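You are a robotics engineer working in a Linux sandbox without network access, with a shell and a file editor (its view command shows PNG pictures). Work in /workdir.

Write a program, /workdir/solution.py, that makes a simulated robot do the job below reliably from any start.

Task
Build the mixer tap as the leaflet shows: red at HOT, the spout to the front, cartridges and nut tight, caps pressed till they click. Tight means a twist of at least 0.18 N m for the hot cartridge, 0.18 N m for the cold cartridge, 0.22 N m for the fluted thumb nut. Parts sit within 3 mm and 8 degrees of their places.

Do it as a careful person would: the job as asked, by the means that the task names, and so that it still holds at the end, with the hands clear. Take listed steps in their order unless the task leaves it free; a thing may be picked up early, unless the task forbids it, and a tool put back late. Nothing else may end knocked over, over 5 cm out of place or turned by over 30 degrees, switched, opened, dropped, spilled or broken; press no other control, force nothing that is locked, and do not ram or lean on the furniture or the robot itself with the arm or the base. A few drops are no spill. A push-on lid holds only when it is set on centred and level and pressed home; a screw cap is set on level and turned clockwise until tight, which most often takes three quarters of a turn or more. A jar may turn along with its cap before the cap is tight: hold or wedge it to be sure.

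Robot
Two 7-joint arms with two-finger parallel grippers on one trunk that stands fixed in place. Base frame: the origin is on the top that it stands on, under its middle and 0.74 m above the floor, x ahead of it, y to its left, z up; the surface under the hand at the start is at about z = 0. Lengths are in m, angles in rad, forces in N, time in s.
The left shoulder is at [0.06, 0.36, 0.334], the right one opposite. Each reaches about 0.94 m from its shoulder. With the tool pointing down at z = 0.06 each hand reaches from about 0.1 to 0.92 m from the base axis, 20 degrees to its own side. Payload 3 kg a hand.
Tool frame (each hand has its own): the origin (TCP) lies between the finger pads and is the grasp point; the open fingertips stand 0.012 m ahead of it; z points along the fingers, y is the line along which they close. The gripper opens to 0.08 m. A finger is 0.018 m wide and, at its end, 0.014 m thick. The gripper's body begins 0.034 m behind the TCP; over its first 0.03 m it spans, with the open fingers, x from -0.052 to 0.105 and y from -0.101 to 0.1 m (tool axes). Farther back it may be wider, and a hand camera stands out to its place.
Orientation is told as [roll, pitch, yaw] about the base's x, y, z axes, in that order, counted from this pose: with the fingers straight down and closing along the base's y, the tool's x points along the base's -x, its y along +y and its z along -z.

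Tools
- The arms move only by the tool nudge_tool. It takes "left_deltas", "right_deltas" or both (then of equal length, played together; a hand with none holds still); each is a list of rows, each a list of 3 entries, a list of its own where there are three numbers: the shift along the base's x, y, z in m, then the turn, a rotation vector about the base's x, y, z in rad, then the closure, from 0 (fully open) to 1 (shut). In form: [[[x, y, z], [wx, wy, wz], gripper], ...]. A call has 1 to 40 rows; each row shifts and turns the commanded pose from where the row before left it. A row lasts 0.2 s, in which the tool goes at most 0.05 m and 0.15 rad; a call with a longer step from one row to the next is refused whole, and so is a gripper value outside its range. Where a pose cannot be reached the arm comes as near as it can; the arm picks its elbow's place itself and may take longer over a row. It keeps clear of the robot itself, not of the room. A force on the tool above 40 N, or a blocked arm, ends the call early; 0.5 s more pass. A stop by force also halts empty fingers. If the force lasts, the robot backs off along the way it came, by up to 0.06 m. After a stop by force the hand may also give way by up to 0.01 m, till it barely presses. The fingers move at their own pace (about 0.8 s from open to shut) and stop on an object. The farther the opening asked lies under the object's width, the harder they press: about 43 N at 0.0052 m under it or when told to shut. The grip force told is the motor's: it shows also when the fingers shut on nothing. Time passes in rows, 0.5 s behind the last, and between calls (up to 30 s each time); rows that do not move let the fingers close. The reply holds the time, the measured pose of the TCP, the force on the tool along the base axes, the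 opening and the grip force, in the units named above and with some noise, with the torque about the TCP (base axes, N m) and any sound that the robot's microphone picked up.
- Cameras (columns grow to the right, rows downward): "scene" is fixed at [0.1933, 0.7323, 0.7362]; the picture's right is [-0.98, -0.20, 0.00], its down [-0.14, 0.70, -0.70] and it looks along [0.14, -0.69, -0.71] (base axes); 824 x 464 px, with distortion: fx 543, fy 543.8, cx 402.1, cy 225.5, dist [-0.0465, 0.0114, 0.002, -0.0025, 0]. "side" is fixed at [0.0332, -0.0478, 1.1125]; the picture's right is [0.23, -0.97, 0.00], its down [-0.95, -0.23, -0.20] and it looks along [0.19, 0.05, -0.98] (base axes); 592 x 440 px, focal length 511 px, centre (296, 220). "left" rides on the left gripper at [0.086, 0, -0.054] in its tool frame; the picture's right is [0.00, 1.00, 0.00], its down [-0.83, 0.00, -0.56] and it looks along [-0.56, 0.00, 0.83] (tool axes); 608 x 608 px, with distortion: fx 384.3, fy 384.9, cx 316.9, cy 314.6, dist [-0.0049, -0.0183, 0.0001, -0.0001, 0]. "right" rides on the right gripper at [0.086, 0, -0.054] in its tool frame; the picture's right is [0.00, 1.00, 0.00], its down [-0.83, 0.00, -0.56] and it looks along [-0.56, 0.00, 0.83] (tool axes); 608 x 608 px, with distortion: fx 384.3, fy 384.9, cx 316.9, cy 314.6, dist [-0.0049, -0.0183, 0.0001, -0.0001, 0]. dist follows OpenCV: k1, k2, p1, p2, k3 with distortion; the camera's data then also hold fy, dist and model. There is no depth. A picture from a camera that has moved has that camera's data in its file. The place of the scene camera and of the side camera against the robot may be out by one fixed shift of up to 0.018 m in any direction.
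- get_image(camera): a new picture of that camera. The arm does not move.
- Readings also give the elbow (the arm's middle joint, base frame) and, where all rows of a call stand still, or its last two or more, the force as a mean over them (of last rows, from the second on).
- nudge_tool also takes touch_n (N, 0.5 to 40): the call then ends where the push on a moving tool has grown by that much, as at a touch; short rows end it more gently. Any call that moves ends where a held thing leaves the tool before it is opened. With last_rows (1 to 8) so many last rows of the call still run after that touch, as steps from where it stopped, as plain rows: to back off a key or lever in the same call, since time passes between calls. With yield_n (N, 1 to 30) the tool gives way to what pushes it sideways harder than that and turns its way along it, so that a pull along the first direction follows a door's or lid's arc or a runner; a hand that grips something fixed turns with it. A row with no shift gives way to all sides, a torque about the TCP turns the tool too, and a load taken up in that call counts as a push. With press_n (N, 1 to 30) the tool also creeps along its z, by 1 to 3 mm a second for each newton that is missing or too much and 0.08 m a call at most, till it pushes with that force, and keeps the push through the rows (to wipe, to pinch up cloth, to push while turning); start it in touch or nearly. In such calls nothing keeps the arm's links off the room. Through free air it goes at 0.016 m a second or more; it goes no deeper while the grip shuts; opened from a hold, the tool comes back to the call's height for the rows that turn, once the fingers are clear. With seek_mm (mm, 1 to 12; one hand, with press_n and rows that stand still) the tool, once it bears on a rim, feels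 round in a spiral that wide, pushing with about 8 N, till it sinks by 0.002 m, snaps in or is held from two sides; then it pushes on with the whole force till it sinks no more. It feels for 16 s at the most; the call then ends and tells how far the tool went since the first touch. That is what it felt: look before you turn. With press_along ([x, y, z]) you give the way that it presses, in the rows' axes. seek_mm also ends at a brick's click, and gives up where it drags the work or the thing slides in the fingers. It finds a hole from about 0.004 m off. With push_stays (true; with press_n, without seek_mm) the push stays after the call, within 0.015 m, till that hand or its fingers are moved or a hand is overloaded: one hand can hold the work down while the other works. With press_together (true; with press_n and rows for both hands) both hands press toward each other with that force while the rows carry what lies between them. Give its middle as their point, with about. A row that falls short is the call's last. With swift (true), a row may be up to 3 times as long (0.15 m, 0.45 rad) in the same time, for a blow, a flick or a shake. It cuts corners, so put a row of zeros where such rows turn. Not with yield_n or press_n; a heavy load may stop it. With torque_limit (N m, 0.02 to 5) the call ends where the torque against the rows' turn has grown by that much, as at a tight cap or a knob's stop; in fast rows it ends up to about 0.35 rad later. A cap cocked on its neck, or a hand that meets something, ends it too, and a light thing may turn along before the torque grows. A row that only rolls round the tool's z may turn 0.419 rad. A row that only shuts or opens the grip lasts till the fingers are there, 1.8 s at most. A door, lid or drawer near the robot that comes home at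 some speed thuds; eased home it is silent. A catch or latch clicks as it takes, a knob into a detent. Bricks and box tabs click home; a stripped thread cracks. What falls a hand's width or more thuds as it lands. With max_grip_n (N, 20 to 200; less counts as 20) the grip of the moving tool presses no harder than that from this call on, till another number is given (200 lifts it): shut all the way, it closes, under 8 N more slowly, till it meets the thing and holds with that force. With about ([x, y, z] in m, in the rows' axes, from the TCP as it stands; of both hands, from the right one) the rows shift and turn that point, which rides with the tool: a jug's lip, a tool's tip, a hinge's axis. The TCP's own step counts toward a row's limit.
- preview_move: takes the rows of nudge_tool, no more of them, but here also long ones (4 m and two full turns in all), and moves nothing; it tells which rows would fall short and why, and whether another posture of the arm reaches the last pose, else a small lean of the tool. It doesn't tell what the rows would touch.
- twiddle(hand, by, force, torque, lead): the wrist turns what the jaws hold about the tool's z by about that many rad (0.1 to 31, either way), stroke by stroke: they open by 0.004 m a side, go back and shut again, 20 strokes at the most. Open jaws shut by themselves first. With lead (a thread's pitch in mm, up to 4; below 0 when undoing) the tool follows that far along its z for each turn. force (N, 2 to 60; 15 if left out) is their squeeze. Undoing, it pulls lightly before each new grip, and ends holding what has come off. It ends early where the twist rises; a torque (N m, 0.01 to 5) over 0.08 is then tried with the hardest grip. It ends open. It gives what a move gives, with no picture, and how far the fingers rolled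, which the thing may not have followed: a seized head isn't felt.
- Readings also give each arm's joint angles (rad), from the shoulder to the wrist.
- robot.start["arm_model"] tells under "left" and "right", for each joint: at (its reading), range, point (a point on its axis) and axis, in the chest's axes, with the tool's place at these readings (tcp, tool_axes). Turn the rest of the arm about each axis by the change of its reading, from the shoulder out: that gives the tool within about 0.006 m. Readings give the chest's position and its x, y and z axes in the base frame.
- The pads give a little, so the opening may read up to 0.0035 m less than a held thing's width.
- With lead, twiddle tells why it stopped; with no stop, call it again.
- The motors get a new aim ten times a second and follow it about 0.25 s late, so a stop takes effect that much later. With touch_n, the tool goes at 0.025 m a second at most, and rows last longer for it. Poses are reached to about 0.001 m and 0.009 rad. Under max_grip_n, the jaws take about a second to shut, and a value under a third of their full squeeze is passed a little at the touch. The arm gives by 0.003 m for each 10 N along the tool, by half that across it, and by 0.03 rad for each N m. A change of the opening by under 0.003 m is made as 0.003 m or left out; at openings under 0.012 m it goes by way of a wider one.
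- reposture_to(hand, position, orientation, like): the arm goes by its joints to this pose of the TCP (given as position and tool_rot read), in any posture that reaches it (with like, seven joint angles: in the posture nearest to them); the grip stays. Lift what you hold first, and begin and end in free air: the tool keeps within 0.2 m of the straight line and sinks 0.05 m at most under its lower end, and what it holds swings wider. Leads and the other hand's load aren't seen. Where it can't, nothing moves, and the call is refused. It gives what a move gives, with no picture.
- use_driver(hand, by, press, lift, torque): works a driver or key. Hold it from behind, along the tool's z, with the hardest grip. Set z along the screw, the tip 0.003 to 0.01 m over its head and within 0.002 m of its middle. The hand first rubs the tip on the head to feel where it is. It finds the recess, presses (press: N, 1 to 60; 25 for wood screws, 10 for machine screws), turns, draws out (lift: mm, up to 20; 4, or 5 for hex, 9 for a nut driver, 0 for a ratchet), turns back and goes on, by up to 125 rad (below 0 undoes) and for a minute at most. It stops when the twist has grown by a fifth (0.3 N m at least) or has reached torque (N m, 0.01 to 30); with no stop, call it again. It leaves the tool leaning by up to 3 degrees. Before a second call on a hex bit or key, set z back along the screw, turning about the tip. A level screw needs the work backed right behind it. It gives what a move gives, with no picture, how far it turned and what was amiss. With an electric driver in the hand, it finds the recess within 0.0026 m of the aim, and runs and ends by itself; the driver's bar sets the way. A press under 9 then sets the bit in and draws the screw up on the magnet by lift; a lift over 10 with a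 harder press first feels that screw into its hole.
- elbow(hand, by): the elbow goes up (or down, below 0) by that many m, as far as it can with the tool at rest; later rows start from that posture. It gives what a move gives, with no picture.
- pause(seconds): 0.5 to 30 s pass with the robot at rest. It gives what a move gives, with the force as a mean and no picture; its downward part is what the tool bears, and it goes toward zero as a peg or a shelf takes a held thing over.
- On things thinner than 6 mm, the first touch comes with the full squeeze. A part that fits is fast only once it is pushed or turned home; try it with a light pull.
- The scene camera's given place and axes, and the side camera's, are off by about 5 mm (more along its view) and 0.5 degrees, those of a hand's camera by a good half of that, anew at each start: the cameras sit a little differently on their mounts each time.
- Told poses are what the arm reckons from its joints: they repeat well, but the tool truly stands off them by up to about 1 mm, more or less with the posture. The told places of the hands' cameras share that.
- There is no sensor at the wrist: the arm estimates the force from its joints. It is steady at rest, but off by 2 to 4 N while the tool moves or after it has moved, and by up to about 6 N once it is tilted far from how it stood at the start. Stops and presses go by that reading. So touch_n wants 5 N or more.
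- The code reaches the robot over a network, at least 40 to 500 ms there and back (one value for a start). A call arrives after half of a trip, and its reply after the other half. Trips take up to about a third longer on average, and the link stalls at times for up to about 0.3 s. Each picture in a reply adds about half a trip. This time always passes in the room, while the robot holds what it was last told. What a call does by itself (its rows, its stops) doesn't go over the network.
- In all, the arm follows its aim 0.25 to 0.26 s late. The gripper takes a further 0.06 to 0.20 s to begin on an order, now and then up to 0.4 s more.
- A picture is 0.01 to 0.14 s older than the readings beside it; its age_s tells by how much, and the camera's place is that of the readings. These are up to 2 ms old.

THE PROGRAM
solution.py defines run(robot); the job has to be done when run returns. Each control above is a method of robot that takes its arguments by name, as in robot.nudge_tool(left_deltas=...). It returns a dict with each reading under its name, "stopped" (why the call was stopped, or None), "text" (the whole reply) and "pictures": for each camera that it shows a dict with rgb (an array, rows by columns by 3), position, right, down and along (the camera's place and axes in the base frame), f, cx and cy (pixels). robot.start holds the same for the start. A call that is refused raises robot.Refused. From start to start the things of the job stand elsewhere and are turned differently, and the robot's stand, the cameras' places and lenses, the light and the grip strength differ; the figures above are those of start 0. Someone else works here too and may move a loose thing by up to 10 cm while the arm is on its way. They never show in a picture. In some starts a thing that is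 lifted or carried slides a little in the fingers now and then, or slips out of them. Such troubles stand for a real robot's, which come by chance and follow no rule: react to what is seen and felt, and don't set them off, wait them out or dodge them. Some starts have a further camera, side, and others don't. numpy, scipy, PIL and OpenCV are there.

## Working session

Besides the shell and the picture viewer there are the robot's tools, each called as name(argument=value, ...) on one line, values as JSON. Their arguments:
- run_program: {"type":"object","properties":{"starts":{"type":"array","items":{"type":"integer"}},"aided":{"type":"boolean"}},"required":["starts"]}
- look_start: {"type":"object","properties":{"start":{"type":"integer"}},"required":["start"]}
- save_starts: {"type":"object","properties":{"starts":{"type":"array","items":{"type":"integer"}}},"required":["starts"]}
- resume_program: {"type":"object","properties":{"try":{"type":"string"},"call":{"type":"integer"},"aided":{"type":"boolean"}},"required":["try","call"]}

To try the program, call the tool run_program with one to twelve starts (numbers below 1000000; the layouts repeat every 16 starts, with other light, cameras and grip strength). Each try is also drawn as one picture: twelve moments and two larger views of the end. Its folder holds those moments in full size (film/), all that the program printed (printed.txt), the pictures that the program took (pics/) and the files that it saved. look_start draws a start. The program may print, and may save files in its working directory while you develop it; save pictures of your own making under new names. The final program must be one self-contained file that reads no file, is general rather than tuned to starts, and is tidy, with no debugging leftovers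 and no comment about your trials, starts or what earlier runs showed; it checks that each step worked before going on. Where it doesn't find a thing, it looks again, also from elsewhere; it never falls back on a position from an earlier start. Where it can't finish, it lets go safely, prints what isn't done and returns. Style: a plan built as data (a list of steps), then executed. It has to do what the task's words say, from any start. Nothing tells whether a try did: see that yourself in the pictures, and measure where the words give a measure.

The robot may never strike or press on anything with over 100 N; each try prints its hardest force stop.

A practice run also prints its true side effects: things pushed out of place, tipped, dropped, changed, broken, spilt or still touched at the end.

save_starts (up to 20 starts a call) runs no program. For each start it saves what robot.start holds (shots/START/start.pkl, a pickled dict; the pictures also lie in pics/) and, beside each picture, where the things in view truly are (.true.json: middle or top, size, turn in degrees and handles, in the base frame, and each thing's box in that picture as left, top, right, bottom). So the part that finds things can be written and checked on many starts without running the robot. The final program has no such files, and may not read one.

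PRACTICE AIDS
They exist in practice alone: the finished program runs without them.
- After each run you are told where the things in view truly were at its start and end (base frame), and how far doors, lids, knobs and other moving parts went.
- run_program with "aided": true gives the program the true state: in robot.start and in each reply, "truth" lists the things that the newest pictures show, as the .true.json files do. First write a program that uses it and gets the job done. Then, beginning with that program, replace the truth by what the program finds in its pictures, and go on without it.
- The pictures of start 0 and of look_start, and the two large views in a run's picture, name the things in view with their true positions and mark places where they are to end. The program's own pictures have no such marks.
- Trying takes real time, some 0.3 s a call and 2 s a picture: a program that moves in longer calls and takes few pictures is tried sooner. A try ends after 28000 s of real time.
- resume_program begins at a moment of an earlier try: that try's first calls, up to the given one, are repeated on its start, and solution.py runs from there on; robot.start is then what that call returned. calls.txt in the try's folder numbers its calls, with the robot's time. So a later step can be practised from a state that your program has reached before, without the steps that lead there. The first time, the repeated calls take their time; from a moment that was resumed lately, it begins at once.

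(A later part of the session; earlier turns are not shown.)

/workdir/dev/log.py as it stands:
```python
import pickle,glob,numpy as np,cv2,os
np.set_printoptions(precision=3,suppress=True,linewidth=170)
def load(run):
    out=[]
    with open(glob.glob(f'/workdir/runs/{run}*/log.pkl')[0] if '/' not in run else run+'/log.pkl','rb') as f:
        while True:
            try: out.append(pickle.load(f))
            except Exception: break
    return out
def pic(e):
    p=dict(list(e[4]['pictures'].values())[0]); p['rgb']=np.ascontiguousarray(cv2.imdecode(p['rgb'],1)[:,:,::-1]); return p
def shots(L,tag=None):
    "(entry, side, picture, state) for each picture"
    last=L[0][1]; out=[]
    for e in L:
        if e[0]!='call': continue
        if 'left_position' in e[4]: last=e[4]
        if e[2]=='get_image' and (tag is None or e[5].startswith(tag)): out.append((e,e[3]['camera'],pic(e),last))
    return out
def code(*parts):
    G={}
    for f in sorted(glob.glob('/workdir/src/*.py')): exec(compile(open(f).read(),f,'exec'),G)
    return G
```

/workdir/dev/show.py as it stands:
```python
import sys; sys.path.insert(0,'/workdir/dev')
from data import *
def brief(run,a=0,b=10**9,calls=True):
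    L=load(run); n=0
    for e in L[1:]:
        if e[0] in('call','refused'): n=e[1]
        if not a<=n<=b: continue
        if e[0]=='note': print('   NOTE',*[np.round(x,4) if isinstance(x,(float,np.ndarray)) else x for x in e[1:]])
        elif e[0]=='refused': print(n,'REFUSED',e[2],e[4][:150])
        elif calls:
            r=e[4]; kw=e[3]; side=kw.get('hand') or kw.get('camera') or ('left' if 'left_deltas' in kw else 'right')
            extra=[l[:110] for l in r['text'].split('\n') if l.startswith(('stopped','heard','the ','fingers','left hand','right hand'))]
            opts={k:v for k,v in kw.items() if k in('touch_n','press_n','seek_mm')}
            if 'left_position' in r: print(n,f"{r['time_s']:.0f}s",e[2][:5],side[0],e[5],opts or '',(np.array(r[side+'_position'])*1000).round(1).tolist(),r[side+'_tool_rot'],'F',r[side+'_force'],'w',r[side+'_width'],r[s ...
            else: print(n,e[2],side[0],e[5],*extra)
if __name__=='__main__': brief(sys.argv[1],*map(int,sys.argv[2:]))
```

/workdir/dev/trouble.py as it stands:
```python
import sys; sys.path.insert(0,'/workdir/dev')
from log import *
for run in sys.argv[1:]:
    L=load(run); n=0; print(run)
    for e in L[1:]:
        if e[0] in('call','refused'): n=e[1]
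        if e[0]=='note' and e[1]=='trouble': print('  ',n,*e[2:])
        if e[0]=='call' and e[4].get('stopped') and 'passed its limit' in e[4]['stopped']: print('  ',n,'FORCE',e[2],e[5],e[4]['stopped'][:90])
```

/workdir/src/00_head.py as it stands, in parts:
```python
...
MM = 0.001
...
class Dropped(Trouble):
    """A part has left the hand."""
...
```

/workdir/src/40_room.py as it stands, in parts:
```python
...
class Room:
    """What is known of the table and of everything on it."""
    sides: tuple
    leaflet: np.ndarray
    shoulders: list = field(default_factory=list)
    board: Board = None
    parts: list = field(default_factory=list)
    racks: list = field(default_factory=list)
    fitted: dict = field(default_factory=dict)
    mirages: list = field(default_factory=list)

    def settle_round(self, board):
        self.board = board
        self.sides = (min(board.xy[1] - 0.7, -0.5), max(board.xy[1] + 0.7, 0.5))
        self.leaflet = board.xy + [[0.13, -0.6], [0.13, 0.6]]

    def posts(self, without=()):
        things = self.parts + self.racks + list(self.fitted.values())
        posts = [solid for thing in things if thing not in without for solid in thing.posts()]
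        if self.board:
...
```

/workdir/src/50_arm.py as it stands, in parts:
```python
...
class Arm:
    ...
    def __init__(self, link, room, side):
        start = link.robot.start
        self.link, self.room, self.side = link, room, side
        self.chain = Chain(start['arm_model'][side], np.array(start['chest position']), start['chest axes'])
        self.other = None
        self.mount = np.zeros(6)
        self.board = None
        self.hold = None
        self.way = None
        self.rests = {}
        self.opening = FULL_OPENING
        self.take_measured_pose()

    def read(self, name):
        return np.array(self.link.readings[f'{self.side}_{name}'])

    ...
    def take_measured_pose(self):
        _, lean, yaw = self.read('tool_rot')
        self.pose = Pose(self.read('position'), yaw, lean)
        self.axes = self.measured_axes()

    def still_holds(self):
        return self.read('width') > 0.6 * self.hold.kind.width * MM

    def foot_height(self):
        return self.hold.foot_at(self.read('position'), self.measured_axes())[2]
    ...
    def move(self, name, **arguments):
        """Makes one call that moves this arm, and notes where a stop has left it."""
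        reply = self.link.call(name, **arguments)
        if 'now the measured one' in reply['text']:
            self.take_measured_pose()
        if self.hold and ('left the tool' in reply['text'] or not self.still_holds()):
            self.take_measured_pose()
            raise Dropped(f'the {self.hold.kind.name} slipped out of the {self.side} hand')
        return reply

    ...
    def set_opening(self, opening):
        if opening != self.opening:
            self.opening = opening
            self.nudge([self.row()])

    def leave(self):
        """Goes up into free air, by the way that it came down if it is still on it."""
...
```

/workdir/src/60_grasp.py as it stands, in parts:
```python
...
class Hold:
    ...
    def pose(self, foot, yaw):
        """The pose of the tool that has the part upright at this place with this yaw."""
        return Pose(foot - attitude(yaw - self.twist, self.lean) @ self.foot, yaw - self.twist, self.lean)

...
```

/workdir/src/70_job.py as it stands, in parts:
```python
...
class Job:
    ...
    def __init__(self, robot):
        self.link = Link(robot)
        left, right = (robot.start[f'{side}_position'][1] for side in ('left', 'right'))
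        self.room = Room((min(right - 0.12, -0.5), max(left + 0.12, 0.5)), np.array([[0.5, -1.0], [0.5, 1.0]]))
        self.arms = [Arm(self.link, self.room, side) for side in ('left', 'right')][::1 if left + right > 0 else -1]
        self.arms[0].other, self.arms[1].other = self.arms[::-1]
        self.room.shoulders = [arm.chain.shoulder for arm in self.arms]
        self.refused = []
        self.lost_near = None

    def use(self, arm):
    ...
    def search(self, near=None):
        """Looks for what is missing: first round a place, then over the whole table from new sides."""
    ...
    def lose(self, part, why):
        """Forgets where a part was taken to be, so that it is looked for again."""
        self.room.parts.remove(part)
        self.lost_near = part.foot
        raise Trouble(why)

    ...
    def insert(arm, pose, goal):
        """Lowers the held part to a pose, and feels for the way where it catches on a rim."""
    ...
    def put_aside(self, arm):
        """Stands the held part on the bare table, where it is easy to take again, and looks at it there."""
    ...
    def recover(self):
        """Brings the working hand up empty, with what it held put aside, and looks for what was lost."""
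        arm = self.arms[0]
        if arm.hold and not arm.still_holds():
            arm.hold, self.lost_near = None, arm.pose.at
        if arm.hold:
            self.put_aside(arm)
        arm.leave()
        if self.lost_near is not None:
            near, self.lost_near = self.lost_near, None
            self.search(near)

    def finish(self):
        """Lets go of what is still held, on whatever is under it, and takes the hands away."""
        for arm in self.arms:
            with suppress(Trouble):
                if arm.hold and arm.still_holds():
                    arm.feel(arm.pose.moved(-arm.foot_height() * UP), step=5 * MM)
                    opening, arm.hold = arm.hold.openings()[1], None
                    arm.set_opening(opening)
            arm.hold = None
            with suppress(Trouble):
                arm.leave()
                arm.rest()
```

```bash
cd /workdir && python - <<'E'
import re
p='src/50_arm.py'; s=open(p).read()
s=s.replace("""            self.take_measured_pose()
            raise Dropped(f'the {self.hold.kind.name} slipped out of the {self.side} hand')
""","""            self.take_measured_pose()
            name, self.hold, self.room.lost_near = self.hold.kind.name, None, self.pose.at
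            raise Dropped(f'the {name} slipped out of the {self.side} hand')
""")
s=s.replace("""    def still_holds(self):
        return self.read('width') > 0.6 * self.hold.kind.width * MM

""","")
s=s.replace("""if self.hold and ('left the tool' in reply['text'] or not self.still_holds()):""","""if self.hold and ('left the tool' in reply['text'] or self.read('width') < 0.6 * self.hold.kind.width * MM):""")
open(p,'w').write(s)
p='src/40_room.py'; s=open(p).read()
s=s.replace("""    mirages: list = field(default_factory=list)
""","""    mirages: list = field(default_factory=list)
    lost_near: np.ndarray = None
""")
open(p,'w').write(s)
p='src/70_job.py'; s=open(p).read()
s=s.replace("""        self.refused = []
        self.lost_near = None
""","""        self.refused = []
""")
s=s.replace("self.lost_near = part.foot","self.room.lost_near = part.foot")
s=s.replace("""        if arm.hold and not arm.still_holds():
            arm.hold, self.lost_near = None, arm.pose.at
        if arm.hold:
            self.put_aside(arm)
        arm.leave()
        if self.lost_near is not None:
            near, self.lost_near = self.lost_near, None
            self.search(near)
""","""        if arm.hold:
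            self.put_aside(arm)
        if arm.way:
            arm.set_opening(max(arm.opening, arm.way.opening))
        arm.leave()
        if self.room.lost_near is not None:
            near, self.room.lost_near = self.room.lost_near, None
            self.search(near)
""")
s=s.replace("if arm.hold and arm.still_holds():","if arm.hold:")
open(p,'w').write(s)
E
dev/mk.sh && cat dev/plantest.py dev/data.py tmp/t11.py | head -120
```

```text
1844 solution.py
import sys,time; sys.path.insert(0,'/workdir/dev')
from data import *
G=code(); G['note']=G['tag']=lambda *a:None; globals().update(G)
class F:
    class Refused(Exception): pass
def setup(run):
    V,T,B=survey(run,G,('tile',)); f=F(); f.start=load(run)[0][1]
    job=Job(f); job.room.settle_round(B); job.room.leaflet=find_leaflet(V,B)
    for a in job.arms: a.board=B
    job.room.take_stock(V,Area([.33,B.xy[1]],(.36,.66),1.5*MM),job.loose()); return job
if __name__=='__main__':
  for run in (sys.argv[1:] or SURV):
    job=setup(run); out=[]
    for st in PLAN:
        if isinstance(st,Fit):
            kind=KINDS[st.part]; count=kind.limbs or 18
            yaws=job.room.board.yaw+(st.yaw or 0)+np.arange(count)*2*np.pi/count
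            goal=Goal(lambda arm: arm.board.seat(st.seat),st.entry*MM,st.caught*MM,st.home*MM,yaws,st.push)
            parts=sorted(job.room.of_kind(kind),key=lambda p:norm(p.foot[:2]-goal.spot(job.arms[0]))); t0=time.time(); res=None
            for wanted in (goal,None):
                for p in parts:
                    way,hold=choose_grasp(job.arms,p,wanted,[])
                    if way: res=wanted; break
                if way: break
            if not way: out.append(f'**{st.part} NONE {parts[0].foot.round(2)}'); p=parts[0]
            else:
                d=delivery(way.arm,hold,goal); job.arms=[way.arm,way.arm.other]
                out.append(f"{st.part[:4]}:{way.arm.side[0]}{hold.lean:g} c{way.cost:.1f}"+(f"+{d.cost:.1f}" if d else ' **REGRASP')+(f" up{((d.pose.at+d.pose.axes@hold.foot)[2]-goal.home)*1e3:.1f}" if d and (d.pose.at+d.pose.axes@hold.foot)[2]-goal.home>1e-4 else '')+f" {time.time()-t0:.0f}s")
            job.room.parts.remove(p); job.room.fitted[st.seat,st.home]=Part(kind,point(goal.spot(job.arms[0]),goal.home),yaws[0])
        elif isinstance(st,(Tighten,Press)): list(job.room.fitted.values())[-1].foot[2]=st.home*MM
    print(run,job.room.board.xy.round(2),' | '.join(out),flush=True)
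import sys; sys.path.insert(0,'/workdir/dev')
from log import *
NAMES={'wide flange':'flange','seal ring':'seal','bell shroud':'bell','spindle bush':'bush','cross handle':'handle','slip ring':'slip','swivel spout':'spout','hot cartridge':'hot cartridge','cold cartridge':'cold cartridge','index cap':'cap','fluted thumb nut':'nut'}
SURV=['024_start1','024_start2','024_start5','024_start6','026_start3','026_start4','026_start9','026_start11','026_start12','026_start13','026_start15']
def survey(run,G,tags=('tile','cal','board')):
    L=load(run); M={e[2]:e[3] for e in L if e[0]=='note' and e[1]=='mount'}; B={e[2]:e[4] for e in L if e[0]=='note' and e[1]=='mount'}
    V=[]; T={}
    for e,side,p,st in shots(L):
        for t in e[4].get('truth') or []: T.setdefault((t['name'],round(t['centre'][0],2),round(t['centre'][1],2)),t)
        if e[5] in tags:
            v=G['View'](p,M[side],st[side+'_width']); v.side=side; v.tag=e[5]; V.append(v)
    return V,list(T.values()),G['Board'](*B['left'])
import sys; sys.path.insert(0,'/workdir/dev')
from plantest import *
def setup2(run,n=8):
    V,T,B=survey(run,G,('tile',)); V=V[:n]; f=F(); f.start=load(run)[0][1]
    job=Job(f); job.room.settle_round(B); job.room.leaflet=find_leaflet(V,B)
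    for a in job.arms: a.board=B
    job.room.take_stock(V,Area([.33,B.xy[1]],(.36,.66),1.5*MM),job.loose()); return job
def built(job,names):
    for st in PLAN:
        if isinstance(st,Fit) and st.part in names:
            k=KINDS[st.part]; job.room.fitted[st.seat,st.home]=Part(k,point(job.room.board.seat(st.seat),st.home*MM),0)
            job.room.parts=[p for p in job.room.parts if p.kind is not k]
if __name__=='__main__':
  job=setup2('029_start0'); built(job,['flange','seal','hot cartridge','cold cartridge','bell','bush']); print(job.room.leaflet)
  p=[p for p in job.room.of_kind(KINDS['handle']) if p.foot[0]>.4][0]; print(p.foot,p.yaw)
  for h in holds(p):
    pose=h.pose(p.foot,p.yaw); pts=hand_surface(0.038,6*MM)@pose.axes.T+pose.at
    print(h.lean,round(wrap(pose.yaw),2),'posts',round(float(gap_to_posts(pts,job.room.posts()))*1e3,1),'furn',round(float(job.room.gap_to_furniture(pts))*1e3,1),[round(a.posture(pose)[1],1) for a in job.arms])
  job=setup2('029_start5'); built(job,['flange','seal','hot cartridge','cold cartridge','bell']); room=job.room; kind=KINDS['spout']
  foot=np.array([.3,-.25,0]); print([room.gap(foot + kind.footprint(yaw)) for yaw in (0,1,2)])
  arm=job.arms[[a.side for a in job.arms].index('right')]
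  h=list(holds(room.of_kind(kind)[0]))[9]; print(delivery(arm,h,Goal(lambda _:foot[:2],.008,.012,0,np.arange(12)*np.pi/6)))
```

run_program(starts=[0,2,5,9,10,11,12,13,14,15], aided=true)

```text
start 0: the program ran to its end; ended at 1387 s after 530 calls; force stops 0; side effects: none; picture: runs/030_start0/film.png
truly, at the start (base frame, m): wide flange middle [0.416, 0.374, 0.005], turned -162.0 degrees; seal ring middle [0.239, 0.346, 0.027], turned -62.0 degrees; bell shroud middle [0.419, 0.202, 0.022], turned -146.0 degrees; spindle bush middle [0.091, 0.0, 0.006], turned 59.0 degrees; cross handle middle [0.122, 0.138, 0.007], turned 32.0 degrees; slip ring middle [0.289, 0.251, 0.027], turned -62.0 degrees; wide flange middle [0.325, -0.433, 0.005], turned 21.0 degrees; seal ring middle [0.17, -0.241, 0.027], turned -76.0 degrees; bell shroud middle [0.27, -0.125, 0.022], turned -177.0 degrees; spindle bush middle [0.291, -0.217, 0.006], turned -59.0 degrees; cross handle middle [0.456, 0.099, 0.007], turned -169.0 degrees; slip ring middle [0.196, -0.346, 0.027], turned -76.0 degrees; swivel spout middle [0.258, 0.068, 0.023], turned -168.0 degrees; hot cartridge middle [0.264, 0.299, 0.034], turned -62.0 degrees; index cap middle [0.46, 0.308, 0.006], turned -88.0 degrees; cold cartridge middle [0.183, -0.293, 0.034], turned -76.0 degrees
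truly, at the end (base frame, m): wide flange middle [0.369, 0.048, 0.029], turned 159.0 degrees; seal ring middle [0.369, 0.048, 0.049], turned 81.0 degrees; bell shroud middle [0.37, 0.048, 0.056], turned -165.0 degrees; spindle bush middle [0.37, -0.108, 0.083], turned 26.0 degrees; cross handle middle [0.369, 0.048, 0.084], turned 0.0 degrees; slip ring middle [0.37, -0.03, 0.043], turned -142.0 degrees; wide flange middle [0.369, -0.108, 0.029], turned 82.0 degrees; seal ring middle [0.369, -0.108, 0.049], turned 179.0 degrees; bell shroud middle [0.369, -0.108, 0.056], turned -158.0 degrees; spindle bush middle [0.37, 0.048, 0.083], turned 21.0 degrees; cross handle middle [0.37, -0.109, 0.084], turned -179.0 degrees; slip ring middle [0.371, -0.03, 0.079], turned -84.0 degrees; swivel spout middle [0.32, -0.033, 0.068], turned -87.0 degrees; hot cartridge middle [0.37, 0.048, 0.069], turned 4.0 degrees; index cap middle [0.37, 0.048, 0.098], turned 179.0 degrees; cold cartridge middle [0.37, -0.108, 0.069], turned -174.0 degrees
While trying to set the slip ring on the middle seat: the right hand cannot bring the slip ring to its place.
The tap is built.
real 1433 cpu 83

start 2: the program ran to its end; ended at 399 s after 216 calls; force stops 0; side effects: none; picture: runs/030_start2/film.png
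truly, at the start (base frame, m): wide flange middle [0.484, 0.1, 0.005], turned 91.0 degrees; seal ring middle [0.148, 0.223, 0.027], turned -76.0 degrees; bell shroud middle [0.382, 0.192, 0.022], turned -78.0 degrees; spindle bush middle [0.433, 0.367, 0.006], turned -112.0 degrees; cross handle middle [0.321, 0.318, 0.007], turned 42.0 degrees; slip ring middle [0.174, 0.118, 0.027], turned -76.0 degrees; wide flange middle [0.039, -0.156, 0.005], turned -95.0 degrees; seal ring middle [0.359, -0.318, 0.027], turned -100.0 degrees; bell shroud middle [0.514, 0.021, 0.022], turned 45.0 degrees; spindle bush middle [0.26, -0.383, 0.006], turned -67.0 degrees; cross handle middle [0.421, -0.235, 0.007], turned -103.0 degrees; slip ring middle [0.341, -0.424, 0.027], turned -100.0 degrees; swivel spout middle [0.266, -0.036, 0.023], turned 8.0 degrees; hot cartridge middle [0.161, 0.171, 0.034], turned -76.0 degrees; index cap middle [0.309, 0.175, 0.006], turned -96.0 degrees; cold cartridge middle [0.35, -0.371, 0.034], turned -100.0 degrees
truly, at the end (base frame, m): wide flange middle [0.369, 0.048, 0.029], turned 71.0 degrees; seal ring middle [0.148, 0.223, 0.027], turned -76.0 degrees; bell shroud middle [0.382, 0.192, 0.022], turned -78.0 degrees; spindle bush middle [0.433, 0.367, 0.006], turned -112.0 degrees; cross handle middle [0.321, 0.318, 0.007], turned 42.0 degrees; slip ring middle [0.174, 0.118, 0.027], turned -76.0 degrees; wide flange middle [0.369, -0.141, 0.035], turned -177.0 degrees; seal ring middle [0.359, -0.318, 0.027], turned -100.0 degrees; bell shroud middle [0.514, 0.021, 0.022], turned 45.0 degrees; spindle bush middle [0.26, -0.383, 0.006], turned -67.0 degrees; cross handle middle [0.421, -0.235, 0.007], turned -103.0 degrees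; slip ring middle [0.341, -0.424, 0.027], turned -100.0 degrees; swivel spout middle [0.266, -0.036, 0.023], turned 8.0 degrees; hot cartridge middle [0.161, 0.171, 0.034], turned -76.0 degrees; index cap middle [0.309, 0.175, 0.006], turned -96.0 degrees; cold cartridge middle [0.35, -0.371, 0.034], turned -100.0 degrees
While trying to set the flange on the cold seat: the left arm finds no clear way.
While trying to set the flange on the cold seat: the flange slipped out of the left hand.
While trying to set the flange on the cold seat: no flange is to be seen.
While trying to set the flange on the cold seat: no flange is to be seen.
While trying to set the flange on the cold seat: no flange is to be seen.
Not done from set the flange on the cold seat
real 416 cpu 40

start 5: the program ran to its end; ended at 1467 s after 505 calls; force stops 0; side effects: none; picture: runs/030_start5/film.png
truly, at the start (base frame, m): wide flange middle [0.171, 0.204, 0.005], turned 156.0 degrees; seal ring middle [0.177, 0.513, 0.027], turned -80.0 degrees; bell shroud middle [0.61, 0.438, 0.022], turned -27.0 degrees; spindle bush middle [0.184, 0.317, 0.006], turned 105.0 degrees; cross handle middle [0.186, 0.625, 0.007], turned 39.0 degrees; slip ring middle [0.197, 0.407, 0.027], turned -80.0 degrees; wide flange middle [0.517, 0.111, 0.005], turned 136.0 degrees; seal ring middle [0.241, -0.081, 0.027], turned -93.0 degrees; bell shroud middle [0.368, -0.206, 0.022], turned 93.0 degrees; spindle bush middle [0.351, -0.11, 0.006], turned -149.0 degrees; cross handle middle [0.11, -0.024, 0.007], turned -108.0 degrees; slip ring middle [0.235, -0.189, 0.027], turned -93.0 degrees; swivel spout middle [0.261, 0.273, 0.023], turned -161.0 degrees; hot cartridge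 middle [0.187, 0.46, 0.034], turned -80.0 degrees; index cap middle [0.464, 0.431, 0.006], turned 58.0 degrees; cold cartridge middle [0.238, -0.135, 0.034], turned -93.0 degrees
truly, at the end (base frame, m): wide flange middle [0.37, 0.092, 0.029], turned -167.0 degrees; seal ring middle [0.369, 0.248, 0.049], turned -100.0 degrees; bell shroud middle [0.37, 0.248, 0.056], turned -69.0 degrees; spindle bush middle [0.37, 0.092, 0.083], turned 64.0 degrees; cross handle middle [0.371, 0.092, 0.084], turned -89.0 degrees; slip ring middle [0.37, 0.17, 0.043], turned -101.0 degrees; wide flange middle [0.369, 0.248, 0.029], turned 155.0 degrees; seal ring middle [0.37, 0.092, 0.049], turned -141.0 degrees; bell shroud middle [0.369, 0.092, 0.056], turned 91.0 degrees; spindle bush middle [0.37, 0.248, 0.083], turned -129.0 degrees; cross handle middle [0.37, 0.248, 0.084], turned -179.0 degrees; slip ring middle [0.371, 0.169, 0.079], turned -43.0 degrees; swivel spout middle [0.32, 0.168, 0.068], turned -88.0 degrees; hot cartridge middle [0.37, 0.248, 0.069], turned -117.0 degrees; index cap middle [0.37, 0.248, 0.098], turned 18.0 degrees; cold cartridge middle [0.37, 0.092, 0.069], turned -92.0 degrees
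The tap is built.
real 1406 cpu 97

start 9: the program ran to its end; ended at 1329 s after 509 calls; force stops 2, the hardest at 40 N; side effects: none; picture: runs/030_start9/film.png
truly, at the start (base frame, m): wide flange middle [0.38, 0.299, 0.005], turned 111.0 degrees; seal ring middle [0.252, 0.405, 0.027], turned -70.0 degrees; bell shroud middle [0.493, 0.202, 0.022], turned 119.0 degrees; spindle bush middle [0.478, 0.461, 0.006], turned -91.0 degrees; cross handle middle [0.053, 0.215, 0.007], turned -93.0 degrees; slip ring middle [0.289, 0.304, 0.027], turned -70.0 degrees; wide flange middle [0.158, 0.122, 0.005], turned -34.0 degrees; seal ring middle [0.277, -0.206, 0.027], turned -123.0 degrees; bell shroud middle [0.515, -0.243, 0.022], turned 115.0 degrees; spindle bush middle [0.469, -0.18, 0.006], turned 151.0 degrees; cross handle middle [0.489, -0.032, 0.007], turned -111.0 degrees; slip ring middle [0.218, -0.297, 0.027], turned -123.0 degrees; swivel spout middle [0.257, 0.152, 0.023], turned -7.0 degrees; hot cartridge middle [0.271, 0.355, 0.034], turned -70.0 degrees; index cap middle [0.445, 0.304, 0.006], turned -52.0 degrees; cold cartridge middle [0.248, -0.251, 0.034], turned -123.0 degrees
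truly, at the end (base frame, m): wide flange middle [0.37, 0.148, 0.029], turned 92.0 degrees; seal ring middle [0.369, 0.148, 0.049], turned -141.0 degrees; bell shroud middle [0.37, 0.149, 0.056], turned 119.0 degrees; spindle bush middle [0.37, 0.148, 0.083], turned -151.0 degrees; cross handle middle [0.37, -0.008, 0.084], turned -89.0 degrees; slip ring middle [0.37, 0.07, 0.043], turned -103.0 degrees; wide flange middle [0.37, -0.009, 0.029], turned -94.0 degrees; seal ring middle [0.369, -0.008, 0.049], turned -20.0 degrees; bell shroud middle [0.369, -0.009, 0.056], turned 95.0 degrees; spindle bush middle [0.37, -0.008, 0.083], turned 131.0 degrees; cross handle middle [0.369, 0.148, 0.084], turned -91.0 degrees; slip ring middle [0.371, 0.07, 0.079], turned -144.0 degrees; swivel spout middle [0.32, 0.067, 0.068], turned -88.0 degrees; hot cartridge middle [0.37, 0.148, 0.069], turned -117.0 degrees; index cap middle [0.37, 0.148, 0.098], turned -92.0 degrees; cold cartridge middle [0.37, -0.008, 0.069], turned -176.0 degrees
While trying to set the bell on the hot seat: the bell slipped out of the right hand.
While trying to set the blue cap on the cold seat: the jaws did not close on the blue cap as they should.
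While trying to set the spout on the middle seat: the spout did not go onto its place.
The tap is built.
real 1250 cpu 76

start 10: the program ran to its end; ended at 1381 s after 493 calls; force stops 1, the hardest at 40 N; side effects: none; picture: runs/030_start10/film.png
truly, at the start (base frame, m): wide flange middle [0.229, 0.339, 0.005], turned 174.0 degrees; seal ring middle [0.317, 0.31, 0.027], turned -74.0 degrees; bell shroud middle [0.23, 0.2, 0.022], turned 17.0 degrees; spindle bush middle [0.219, -0.057, 0.006], turned 94.0 degrees; cross handle middle [0.152, 0.062, 0.007], turned -163.0 degrees; slip ring middle [0.347, 0.206, 0.027], turned -74.0 degrees; wide flange middle [0.226, -0.486, 0.005], turned -173.0 degrees; seal ring middle [0.244, -0.258, 0.027], turned -97.0 degrees; bell shroud middle [0.168, -0.169, 0.022], turned -162.0 degrees; spindle bush middle [0.455, -0.385, 0.006], turned 38.0 degrees; cross handle middle [0.45, -0.198, 0.007], turned 111.0 degrees; slip ring middle [0.232, -0.365, 0.027], turned -97.0 degrees; swivel spout middle [0.24, 0.067, 0.023], turned -1.0 degrees; hot cartridge middle [0.332, 0.258, 0.034], turned -74.0 degrees; index cap middle [0.409, 0.228, 0.006], turned -35.0 degrees; cold cartridge middle [0.238, -0.311, 0.034], turned -97.0 degrees
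truly, at the end (base frame, m): wide flange middle [0.37, 0.048, 0.029], turned -125.0 degrees; seal ring middle [0.369, 0.048, 0.049], turned -101.0 degrees; bell shroud middle [0.37, 0.048, 0.056], turned 18.0 degrees; cross handle middle [0.37, 0.047, 0.084], turned -179.0 degrees; slip ring middle [0.37, -0.03, 0.043], turned -123.0 degrees; wide flange middle [0.37, -0.109, 0.029], turned -152.0 degrees; seal ring middle [0.37, -0.107, 0.049], turned -60.0 degrees; bell shroud middle [0.37, -0.108, 0.056], turned 139.0 degrees; spindle bush middle [0.37, -0.108, 0.084], turned 83.0 degrees; cross handle middle [0.37, -0.108, 0.084], turned 91.0 degrees; slip ring middle [0.371, -0.03, 0.079], turned -85.0 degrees; swivel spout middle [0.32, -0.033, 0.068], turned -88.0 degrees; hot cartridge middle [0.37, 0.048, 0.069], turned -77.0 degrees; index cap middle [0.37, 0.048, 0.098], turned -94.0 degrees; cold cartridge middle [0.37, -0.108, 0.069], turned -116.0 degrees; index cap middle [0.37, -0.108, 0.098], turned -111.0 degrees
The tap is built.
real 1380 cpu 79

start 11: the program ran to its end; ended at 1101 s after 576 calls; force stops 2, the hardest at 40 N; side effects: none; picture: runs/030_start11/film.png
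truly, at the start (base frame, m): wide flange middle [0.451, 0.05, 0.005], turned -172.0 degrees; seal ring middle [0.345, 0.17, 0.027], turned -97.0 degrees; bell shroud middle [0.532, 0.045, 0.022], turned -122.0 degrees; spindle bush middle [0.267, 0.075, 0.006], turned -112.0 degrees; cross handle middle [0.141, 0.162, 0.007], turned -108.0 degrees; slip ring middle [0.332, 0.063, 0.027], turned -97.0 degrees; wide flange middle [0.488, -0.039, 0.005], turned -177.0 degrees; seal ring middle [0.181, -0.249, 0.027], turned -82.0 degrees; bell shroud middle [0.204, -0.167, 0.022], turned 125.0 degrees; spindle bush middle [0.189, -0.436, 0.006], turned 29.0 degrees; cross handle middle [0.5, -0.341, 0.007], turned -113.0 degrees; slip ring middle [0.195, -0.356, 0.027], turned -82.0 degrees; swivel spout middle [0.226, -0.054, 0.023], turned 46.0 degrees; hot cartridge middle [0.338, 0.116, 0.034], turned -97.0 degrees; index cap middle [0.5, 0.159, 0.006], turned -93.0 degrees; cold cartridge middle [0.188, -0.303, 0.034], turned -82.0 degrees
truly, at the end (base frame, m): wide flange middle [0.369, -0.208, 0.029], turned 161.0 degrees; seal ring middle [0.369, -0.052, 0.049], turned -121.0 degrees; bell shroud middle [0.37, -0.052, 0.056], turned -162.0 degrees; cross handle middle [0.371, -0.052, 0.084], turned -90.0 degrees; slip ring middle [0.37, -0.13, 0.043], turned -120.0 degrees; wide flange middle [0.37, -0.052, 0.029], turned -177.0 degrees; seal ring middle [0.37, -0.208, 0.049], turned 162.0 degrees; bell shroud middle [0.37, -0.209, 0.056], turned 150.0 degrees; cross handle middle [0.37, -0.208, 0.084], turned -89.0 degrees; slip ring middle [0.195, -0.356, 0.027], turned -82.0 degrees; swivel spout middle [0.15, -0.03, 0.015], turned -28.0 degrees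; hot cartridge middle [0.37, -0.052, 0.069], turned -57.0 degrees; index cap middle [0.37, -0.052, 0.098], turned -35.0 degrees; cold cartridge middle [0.37, -0.208, 0.069], turned -118.0 degrees; index cap middle [0.37, -0.208, 0.098], turned -100.0 degrees; fluted thumb nut middle [0.356, -0.305, 0.01], turned -99.0 degrees
While trying to set the flange on the cold seat: the flange is not where it was.
While trying to set the spout on the middle seat: the spout did not go onto its place.
While trying to set the spout on the middle seat: the spout did not go onto its place.
While trying to set the spout on the middle seat: the spout did not go onto its place.
While trying to set the spout on the middle seat: no spout is to be seen.
While trying to set the spout on the middle seat: no spout is to be seen.
Not done from set the spout on the middle seat
real 1126 cpu 83

start 12: the program ran to its end; ended at 1495 s after 535 calls; force stops 1, the hardest at 40 N; side effects: none; picture: runs/030_start12/film.png
truly, at the start (base frame, m): wide flange middle [0.182, 0.711, 0.005], turned 38.0 degrees; seal ring middle [0.196, 0.594, 0.027], turned -104.0 degrees; bell shroud middle [0.479, 0.618, 0.022], turned 31.0 degrees; spindle bush middle [0.479, 0.426, 0.006], turned -64.0 degrees; cross handle middle [0.377, 0.495, 0.007], turned -106.0 degrees; slip ring middle [0.17, 0.489, 0.027], turned -104.0 degrees; wide flange middle [0.4, 0.025, 0.005], turned -94.0 degrees; seal ring middle [0.174, 0.12, 0.027], turned -75.0 degrees; bell shroud middle [0.303, 0.012, 0.022], turned 165.0 degrees; spindle bush middle [0.417, 0.105, 0.006], turned -148.0 degrees; cross handle middle [0.224, -0.087, 0.007], turned 179.0 degrees; slip ring middle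 [0.202, 0.016, 0.027], turned -75.0 degrees; swivel spout middle [0.239, 0.348, 0.023], turned 179.0 degrees; hot cartridge middle [0.183, 0.541, 0.034], turned -104.0 degrees; index cap middle [0.308, 0.553, 0.006], turned -78.0 degrees; cold cartridge middle [0.188, 0.068, 0.034], turned -75.0 degrees
truly, at the end (base frame, m): wide flange middle [0.369, 0.192, 0.029], turned -42.0 degrees; bell shroud middle [0.37, 0.348, 0.056], turned 172.0 degrees; spindle bush middle [0.37, 0.348, 0.083], turned 96.0 degrees; cross handle middle [0.37, 0.348, 0.084], turned 180.0 degrees; wide flange middle [0.369, 0.348, 0.029], turned -110.0 degrees; seal ring middle [0.369, 0.348, 0.049], turned 120.0 degrees; bell shroud middle [0.369, 0.192, 0.056], turned -175.0 degrees; spindle bush middle [0.37, 0.192, 0.083], turned 170.0 degrees; cross handle middle [0.37, 0.192, 0.084], turned -89.0 degrees; slip ring middle [0.371, 0.27, 0.079], turned -85.0 degrees; swivel spout middle [0.32, 0.268, 0.068], turned -89.0 degrees; index cap middle [0.37, 0.348, 0.098], turned -110.0 degrees; cold cartridge middle [0.37, 0.192, 0.069], turned -134.0 degrees; index cap middle [0.37, 0.192, 0.098], turned 102.0 degrees; fluted thumb nut middle [0.37, 0.27, 0.092], turned -104.0 degrees
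While trying to set the flange on the hot seat: the flange slipped out of the right hand.
The tap is built.
real 1560 cpu 93

start 13: the program ran to its end; ended at 274 s after 149 calls; force stops 0; side effects: none; picture: runs/030_start13/film.png
truly, at the start (base frame, m): wide flange middle [0.52, -0.066, 0.005], turned -106.0 degrees; seal ring middle [0.091, 0.139, 0.027], turned -61.0 degrees; bell shroud middle [0.114, -0.074, 0.022], turned 33.0 degrees; spindle bush middle [0.417, 0.056, 0.006], turned -101.0 degrees; cross handle middle [0.358, 0.128, 0.007], turned -23.0 degrees; slip ring middle [0.143, 0.044, 0.027], turned -61.0 degrees; wide flange middle [0.378, -0.597, 0.005], turned -1.0 degrees; seal ring middle [0.247, -0.35, 0.027], turned -121.0 degrees; bell shroud middle [0.112, -0.159, 0.022], turned 53.0 degrees; spindle bush middle [0.461, -0.126, 0.006], turned 143.0 degrees; cross handle middle [0.526, -0.167, 0.007], turned 168.0 degrees; slip ring middle [0.193, -0.443, 0.027], turned -121.0 degrees; swivel spout middle [0.235, -0.042, 0.023], turned 5.0 degrees; hot cartridge middle [0.117, 0.092, 0.034], turned -61.0 degrees; index cap middle [0.365, 0.059, 0.006], turned -93.0 degrees; cold cartridge middle [0.22, -0.396, 0.034], turned -121.0 degrees
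truly, at the end (base frame, m): wide flange middle [0.369, -0.052, 0.029], turned -106.0 degrees; seal ring middle [0.091, 0.139, 0.027], turned -61.0 degrees; bell shroud middle [0.114, -0.074, 0.022], turned 33.0 degrees; spindle bush middle [0.417, 0.056, 0.006], turned -101.0 degrees; cross handle middle [0.358, 0.128, 0.007], turned -23.0 degrees; slip ring middle [0.143, 0.044, 0.027], turned -61.0 degrees; wide flange middle [0.37, -0.209, 0.029], turned 59.0 degrees; seal ring middle [0.247, -0.308, 0.003], turned 30.0 degrees; bell shroud middle [0.112, -0.159, 0.022], turned 53.0 degrees; spindle bush middle [0.461, -0.126, 0.006], turned 143.0 degrees; cross handle middle [0.526, -0.167, 0.007], turned 168.0 degrees; slip ring middle [0.192, -0.443, 0.027], turned -120.0 degrees; swivel spout middle [0.235, -0.042, 0.023], turned 5.0 degrees; hot cartridge middle [0.117, 0.092, 0.034], turned -61.0 degrees; index cap middle [0.365, 0.059, 0.006], turned -93.0 degrees; cold cartridge middle [0.22, -0.397, 0.034], turned -120.0 degrees
While trying to set the seal on the hot seat: the seal slipped out of the right hand.
While trying to set the seal on the hot seat: the jaws did not close on the seal as they should.
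While trying to set the seal on the hot seat: the jaws did not close on the seal as they should.
While trying to set the seal on the hot seat: the jaws did not close on the seal as they should.
While trying to set the seal on the hot seat: the jaws did not close on the seal as they should.
Not done from set the seal on the hot seat
real 300 cpu 43

start 14: the program ran to its end; ended at 1213 s after 474 calls; force stops 1, the hardest at 40 N; side effects: none; picture: runs/030_start14/film.png
truly, at the start (base frame, m): wide flange middle [0.111, 0.19, 0.005], turned -9.0 degrees; seal ring middle [0.254, 0.228, 0.027], turned -87.0 degrees; bell shroud middle [0.128, -0.138, 0.022], turned 107.0 degrees; spindle bush middle [0.353, 0.273, 0.006], turned -100.0 degrees; cross handle middle [0.504, -0.074, 0.007], turned 67.0 degrees; slip ring middle [0.26, 0.12, 0.027], turned -87.0 degrees; wide flange middle [0.443, -0.544, 0.005], turned -131.0 degrees; seal ring middle [0.255, -0.295, 0.027], turned -75.0 degrees; bell shroud middle [0.484, -0.218, 0.022], turned -11.0 degrees; spindle bush middle [0.142, -0.204, 0.006], turned -54.0 degrees; cross handle middle [0.383, -0.376, 0.007], turned -72.0 degrees; slip ring middle [0.282, -0.399, 0.027], turned -75.0 degrees; swivel spout middle [0.244, -0.104, 0.023], turned -5.0 degrees; hot cartridge middle [0.257, 0.174, 0.034], turned -87.0 degrees; index cap middle [0.485, 0.133, 0.006], turned 83.0 degrees; cold cartridge middle [0.269, -0.347, 0.034], turned -75.0 degrees
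truly, at the end (base frame, m): wide flange middle [0.369, -0.052, 0.029], turned 70.0 degrees; seal ring middle [0.37, -0.208, 0.049], turned -140.0 degrees; bell shroud middle [0.369, -0.208, 0.056], turned 45.0 degrees; spindle bush middle [0.369, -0.208, 0.083], turned -120.0 degrees; cross handle middle [0.37, -0.051, 0.084], turned 179.0 degrees; slip ring middle [0.369, -0.13, 0.043], turned -123.0 degrees; wide flange middle [0.37, -0.208, 0.029], turned -94.0 degrees; seal ring middle [0.37, -0.052, 0.049], turned -101.0 degrees; bell shroud middle [0.369, -0.052, 0.056], turned 11.0 degrees; spindle bush middle [0.37, -0.052, 0.083], turned -72.0 degrees; cross handle middle [0.369, -0.207, 0.084], turned -90.0 degrees; slip ring middle [0.371, -0.13, 0.079], turned -45.0 degrees; swivel spout middle [0.32, -0.133, 0.068], turned -88.0 degrees; hot cartridge middle [0.37, -0.052, 0.069], turned -78.0 degrees; index cap middle [0.37, -0.052, 0.098], turned 81.0 degrees; cold cartridge middle [0.37, -0.208, 0.069], turned -179.0 degrees
The tap is built.
real 1254 cpu 76

start 15: the program ran to its end; ended at 1197 s after 512 calls; force stops 0; side effects: none; picture: runs/030_start15/film.png
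truly, at the start (base frame, m): wide flange middle [0.494, 0.064, 0.005], turned -15.0 degrees; seal ring middle [0.262, 0.457, 0.027], turned -84.0 degrees; bell shroud middle [0.104, 0.235, 0.022], turned -35.0 degrees; spindle bush middle [0.366, 0.354, 0.006], turned 43.0 degrees; cross handle middle [0.496, 0.167, 0.007], turned -168.0 degrees; slip ring middle [0.274, 0.35, 0.027], turned -84.0 degrees; wide flange middle [0.302, -0.409, 0.005], turned -165.0 degrees; seal ring middle [0.351, -0.12, 0.027], turned -92.0 degrees; bell shroud middle [0.269, -0.258, 0.022], turned 87.0 degrees; spindle bush middle [0.171, -0.179, 0.006], turned -92.0 degrees; cross handle middle [0.502, -0.058, 0.007], turned -6.0 degrees; slip ring middle [0.348, -0.228, 0.027], turned -92.0 degrees; swivel spout middle [0.228, 0.142, 0.023], turned 128.0 degrees; hot cartridge middle [0.268, 0.403, 0.034], turned -84.0 degrees; index cap middle [0.41, 0.389, 0.006], turned -72.0 degrees; cold cartridge middle [0.349, -0.174, 0.034], turned -92.0 degrees
truly, at the end (base frame, m): wide flange middle [0.37, 0.148, 0.029], turned 5.0 degrees; bell shroud middle [0.37, 0.148, 0.056], turned 26.0 degrees; spindle bush middle [0.37, 0.148, 0.084], turned 25.0 degrees; cross handle middle [0.369, 0.148, 0.084], turned -180.0 degrees; slip ring middle [0.371, 0.07, 0.079], turned -123.0 degrees; wide flange middle [0.369, -0.008, 0.029], turned 76.0 degrees; seal ring middle [0.37, 0.148, 0.049], turned -59.0 degrees; bell shroud middle [0.369, -0.008, 0.056], turned 147.0 degrees; cross handle middle [0.369, -0.008, 0.084], turned 1.0 degrees; slip ring middle [0.37, 0.07, 0.043], turned -100.0 degrees; swivel spout middle [0.32, 0.067, 0.068], turned -87.0 degrees; hot cartridge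 middle [0.37, 0.148, 0.069], turned -176.0 degrees; index cap middle [0.37, 0.148, 0.098], turned -56.0 degrees; cold cartridge middle [0.37, -0.008, 0.069], turned -76.0 degrees; index cap middle [0.37, -0.008, 0.098], turned 123.0 degrees; fluted thumb nut middle [0.37, 0.07, 0.092], turned 40.0 degrees
While trying to set the handle on the cold seat: the handle is not where it was.
While trying to set the spout on the middle seat: the spout did not go onto its place.
The tap is built.
real 1183 cpu 85
```

```bash
cd /workdir && python dev/trouble.py 030_start{0,2,5,9,10,11,12,13,14,15} | cut -c1-200
```

```text
030_start0
   424 set the slip ring on the middle seat the right hand cannot bring the slip ring to its place
030_start2
   63 set the flange on the cold seat the left arm finds no clear way
   73 set the flange on the cold seat the flange slipped out of the left hand
   147 set the flange on the cold seat no flange is to be seen
   181 set the flange on the cold seat no flange is to be seen
   215 set the flange on the cold seat no flange is to be seen
030_start5
030_start9
   185 set the bell on the hot seat the bell slipped out of the right hand
   280 FORCE nudge_tool press handle stopped in row 4 (left hand): the force on the tool passed its limit at 40 N (the readings
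   308 FORCE nudge_tool press handle stopped in row 2 (left hand): the force on the tool passed its limit at 40 N (the readings
   346 set the blue cap on the cold seat the jaws did not close on the blue cap as they should
   410 set the spout on the middle seat the spout did not go onto its place
030_start10
   312 FORCE nudge_tool press handle stopped in row 3 (left hand): the force on the tool passed its limit at 40 N (the readings
030_start11
   82 set the flange on the cold seat the flange is not where it was
   320 FORCE nudge_tool press handle stopped in row 4 (right hand): the force on the tool passed its limit at 40 N (the reading
   321 FORCE nudge_tool press handle stopped in row 1 (right hand): the force on the tool passed its limit at 40 N (the reading
   410 set the spout on the middle seat the spout did not go onto its place
   436 set the spout on the middle seat the spout did not go onto its place
   462 set the spout on the middle seat the spout did not go onto its place
   541 set the spout on the middle seat no spout is to be seen
   575 set the spout on the middle seat no spout is to be seen
030_start12
   54 set the flange on the hot seat the flange slipped out of the right hand
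   326 FORCE nudge_tool press handle stopped in row 1 (left hand): the force on the tool passed its limit at 40 N (the readings
030_start13
   87 set the seal on the hot seat the seal slipped out of the right hand
   101 set the seal on the hot seat the jaws did not close on the seal as they should
   116 set the seal on the hot seat the jaws did not close on the seal as they should
   131 set the seal on the hot seat the jaws did not close on the seal as they should
   145 set the seal on the hot seat the jaws did not close on the seal as they should
030_start14
   123 FORCE nudge_tool insert hot cartridge stopped in row 7 (right hand): the force on the tool passed its limit at 40 N (the reading
030_start15
   277 set the handle on the cold seat the handle is not where it was
   396 set the spout on the middle seat the spout did not go onto its place
```

```bash
cd /workdir && python dev/show.py 030_start2 55 90 | cut -c1-260
```

```text
55 106s nudge r carry flange  [369.0, 48.0, 70.4] [0.0, 0.0, 0.956] F [-0.6, 0.5, 0.8] w 0.0496 35.6
56 110s nudge r insert flange {'touch_n': 6} [369.8, 48.4, 38.0] [0.0, 0.0, 0.958] F [-0.4, -0.5, 2.1] w 0.0496 36.0
   NOTE in flange 0.024 0.024
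57 111s nudge r insert flange  [369.7, 48.3, 37.9] [0.0, 0.0, 0.958] F [-0.6, -0.5, 1.6] w 0.0595 0.1
58 112s nudge r insert flange  [369.4, 47.8, 80.8] [0.0, 0.0, 0.958] F [0.0, -0.1, 1.1] w 0.0595 0.1
59 get_image r done flange
60 114s nudge r done flange  [369.4, 47.9, 93.3] [0.0, 0.0, 0.958] F [-0.4, 0.1, 1.3] w 0.0595 0.2
61 115s nudge r done flange  [369.3, 47.6, 160.6] [0.0, 0.0, 0.958] F [-0.3, -0.4, 0.7] w 0.0595 0.0
   NOTE done flange [0.369 0.048 0.024] 5.9341
   NOTE step set the flange on the cold seat
   NOTE plan flange left {'at': array([ 0.043, -0.155,  0.017]), 'yaw': np.float64(-6.021385919380436), 'lean': 0.8} 0.072 2.62 False
62 125s repos r done flange  [394.2, -541.7, 653.8] [0.003, -0.001, -0.497] F [-0.3, 0.9, 1.5] w 0.0595 0.1
63 126s nudge l done flange  [427.6, 457.9, 653.9] [0.0, 0.004, 0.259] F [0.6, 0.0, -0.3] w 0.0719 0.1
   NOTE trouble set the flange on the cold seat the left arm finds no clear way
   NOTE step set the flange on the cold seat
   NOTE plan flange left {'at': array([ 0.045, -0.155,  0.016]), 'yaw': np.float64(-6.021385919380436), 'lean': 0.95} 0.072 2.5225 False
64 136s repos l done flange  [331.0, 39.0, 320.2] [-0.004, 0.0, -0.866] F [-0.6, 0.0, 0.4] w 0.0719 0.1
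65 139s repos l done flange  [45.2, -155.2, 160.4] [0.004, 0.95, 0.267] F [0.4, 2.3, -0.3] w 0.0719 0.1
66 preview_move l done flange
67 143s nudge l done flange {'touch_n': 8} [44.8, -155.2, 71.3] [0.002, 0.949, 0.263] F [-0.7, 0.1, -0.4] w 0.0719 0.1
68 get_image l pre flange
   NOTE pre flange [ 0.041 -0.156  0.   ] 0.0 [ 0.039 -0.156  0.   ] 0.0 0.4979 0.8783
69 145s nudge l pre flange  [43.3, -154.6, 45.3] [0.0, 0.949, 0.263] F [-0.4, 0.6, -0.2] w 0.0719 0.1
70 147s nudge l pre flange {'touch_n': 6} [43.2, -154.6, 16.1] [0.002, 0.948, 0.265] F [-0.1, -0.3, 0.4] w 0.0719 0.0
71 149s nudge l pre flange  [43.3, -154.5, 16.0] [0.002, 0.948, 0.265] F [-0.2, -0.3, 0.5] w 0.0499 36.0
72 preview_move l carry flange
73 156s nudge l carry flange  [372.7, -110.6, 71.8] [-0.004, 0.949, -0.785] F [-0.7, 0.7, 0.3] w 0.0115 0.0 stopped in row 27 (left hand): the held thing left the tool; the commanded pose is now the measured one
   NOTE trouble set the flange on the cold seat the flange slipped out of the left hand
   NOTE step set the flange on the cold seat
74 158s nudge l carry flange  [372.5, -110.6, 160.3] [-0.002, 0.948, -0.783] F [0.0, 1.6, -0.4] w 0.0 28.6
75 161s repos l tile  [426.3, 458.1, 654.3] [0.0, 0.0, 0.264] F [0.2, 0.6, 0.3] w 0.0 27.9
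76 165s repos r tile  [366.0, -135.0, 268.9] [0.005, 0.347, 1.274] F [-1.4, -0.3, -0.4] w 0.0595 0.0
77 get_image r tile
78 167s repos r tile  [393.1, -109.2, 210.3] [-0.003, 0.497, 0.072] F [-0.1, 0.3, -0.5] w 0.0595 0.0
79 get_image r tile
80 170s repos r tile  [248.6, -344.3, 284.9] [0.0, 0.649, 0.515] F [-2.7, -0.3, -1.6] w 0.0595 0.1
81 get_image r tile
82 173s repos r tile  [511.3, -365.5, 289.9] [0.002, 0.501, 0.567] F [-3.4, 0.1, -1.2] w 0.0595 0.1
83 get_image r tile
84 176s repos r tile  [198.5, -99.8, 290.1] [0.002, 0.503, 1.661] F [-2.2, 1.0, -1.2] w 0.0595 0.0
85 get_image r tile
86 179s repos r tile  [506.6, -101.5, 288.9] [0.003, 0.505, 1.114] F [-3.3, 1.5, -1.3] w 0.0595 0.1
87 get_image r tile
88 182s repos r tile  [393.2, -542.9, 654.2] [0.002, -0.002, -0.499] F [-0.3, -1.3, -0.1] w 0.0595 0.0
89 185s repos l tile  [211.7, 143.6, 289.2] [-0.002, 0.499, -0.387] F [0.3, 0.0, 0.0] w 0.0 27.8
90 get_image l tile
```

```bash
cd /workdir && cat dev/mont.py; ls runs/030_start2 runs/030_start2/film; python - <<'E'
import sys; sys.path.insert(0,'dev')
from log import *
L=load('030_start2')
S=shots(L)
for e,side,p,st in S:
    if e[1] in (77,79):
        cv2.imwrite(f'tmp/a{e[1]}.png',p['rgb'][:,:,::-1])
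        for t in e[4]['truth']:
            if 'flange' in t['name']: print(t)
cv2.imwrite('tmp/a.png',np.hstack([cv2.imread('tmp/a77.png'),cv2.imread('tmp/a79.png')]))
E
```

```text
import sys, cv2, numpy as np
def mont(files, out, cols=3, crop=None, scale=1.0, rot=True, gamma=0.75):
    ims=[]
    for f in files:
        im=cv2.imread(f) if isinstance(f,str) else f
        if crop: im=im[crop[1]:crop[3],crop[0]:crop[2]]
        if rot: im=im[::-1,::-1]
        im=(255*(im/255.)**gamma).astype(np.uint8)
        if scale!=1: im=cv2.resize(im,None,fx=scale,fy=scale,interpolation=cv2.INTER_CUBIC if scale>1 else cv2.INTER_AREA)
        im=np.ascontiguousarray(im)
        if isinstance(f,str): cv2.putText(im,f.split('/')[-1][:-4],(3,14),0,0.5,(0,255,255),1)
        ims.append(im)
    h=max(i.shape[0] for i in ims); w=max(i.shape[1] for i in ims)
    rows=(len(ims)+cols-1)//cols
    M=np.zeros((rows*h,cols*w,3),np.uint8)
    for i,im in enumerate(ims): M[(i//cols)*h:(i//cols)*h+im.shape[0],(i%cols)*w:(i%cols)*w+im.shape[1]]=im
    cv2.imwrite(out,M)
runs/030_start2:
calls.txt
film
film.png
log.pkl
pics
printed.txt
solution.py

runs/030_start2/film:
00_0s.png
01_19s.png
02_44s.png
03_62s.png
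04_89s.png
05_125s.png
06_156s.png
07_198s.png
08_236s.png
09_282s.png
10_352s.png
11_399s.png
{'name': 'wide flange', 'centre': [0.369, 0.048, 0.029], 'size': [0.052, 0.052, 0.01], 'yaw': 71.0, 'tilt': 0, 'foot_top_z': [0.024, 0.034]}
{'name': 'wide flange', 'centre': [0.369, -0.141, 0.035], 'size': [0.052, 0.052, 0.01], 'yaw': -177.0, 'tilt': 45, 'foot_top_z': [0.009, 0.061]}
{'name': 'wide flange', 'centre': [0.369, 0.048, 0.029], 'size': [0.052, 0.052, 0.01], 'yaw': 71.0, 'tilt': 0, 'foot_top_z': [0.024, 0.034]}
{'name': 'wide flange', 'centre': [0.369, -0.141, 0.035], 'size': [0.052, 0.052, 0.01], 'yaw': -177.0, 'tilt': 45, 'foot_top_z': [0.009, 0.061]}
```

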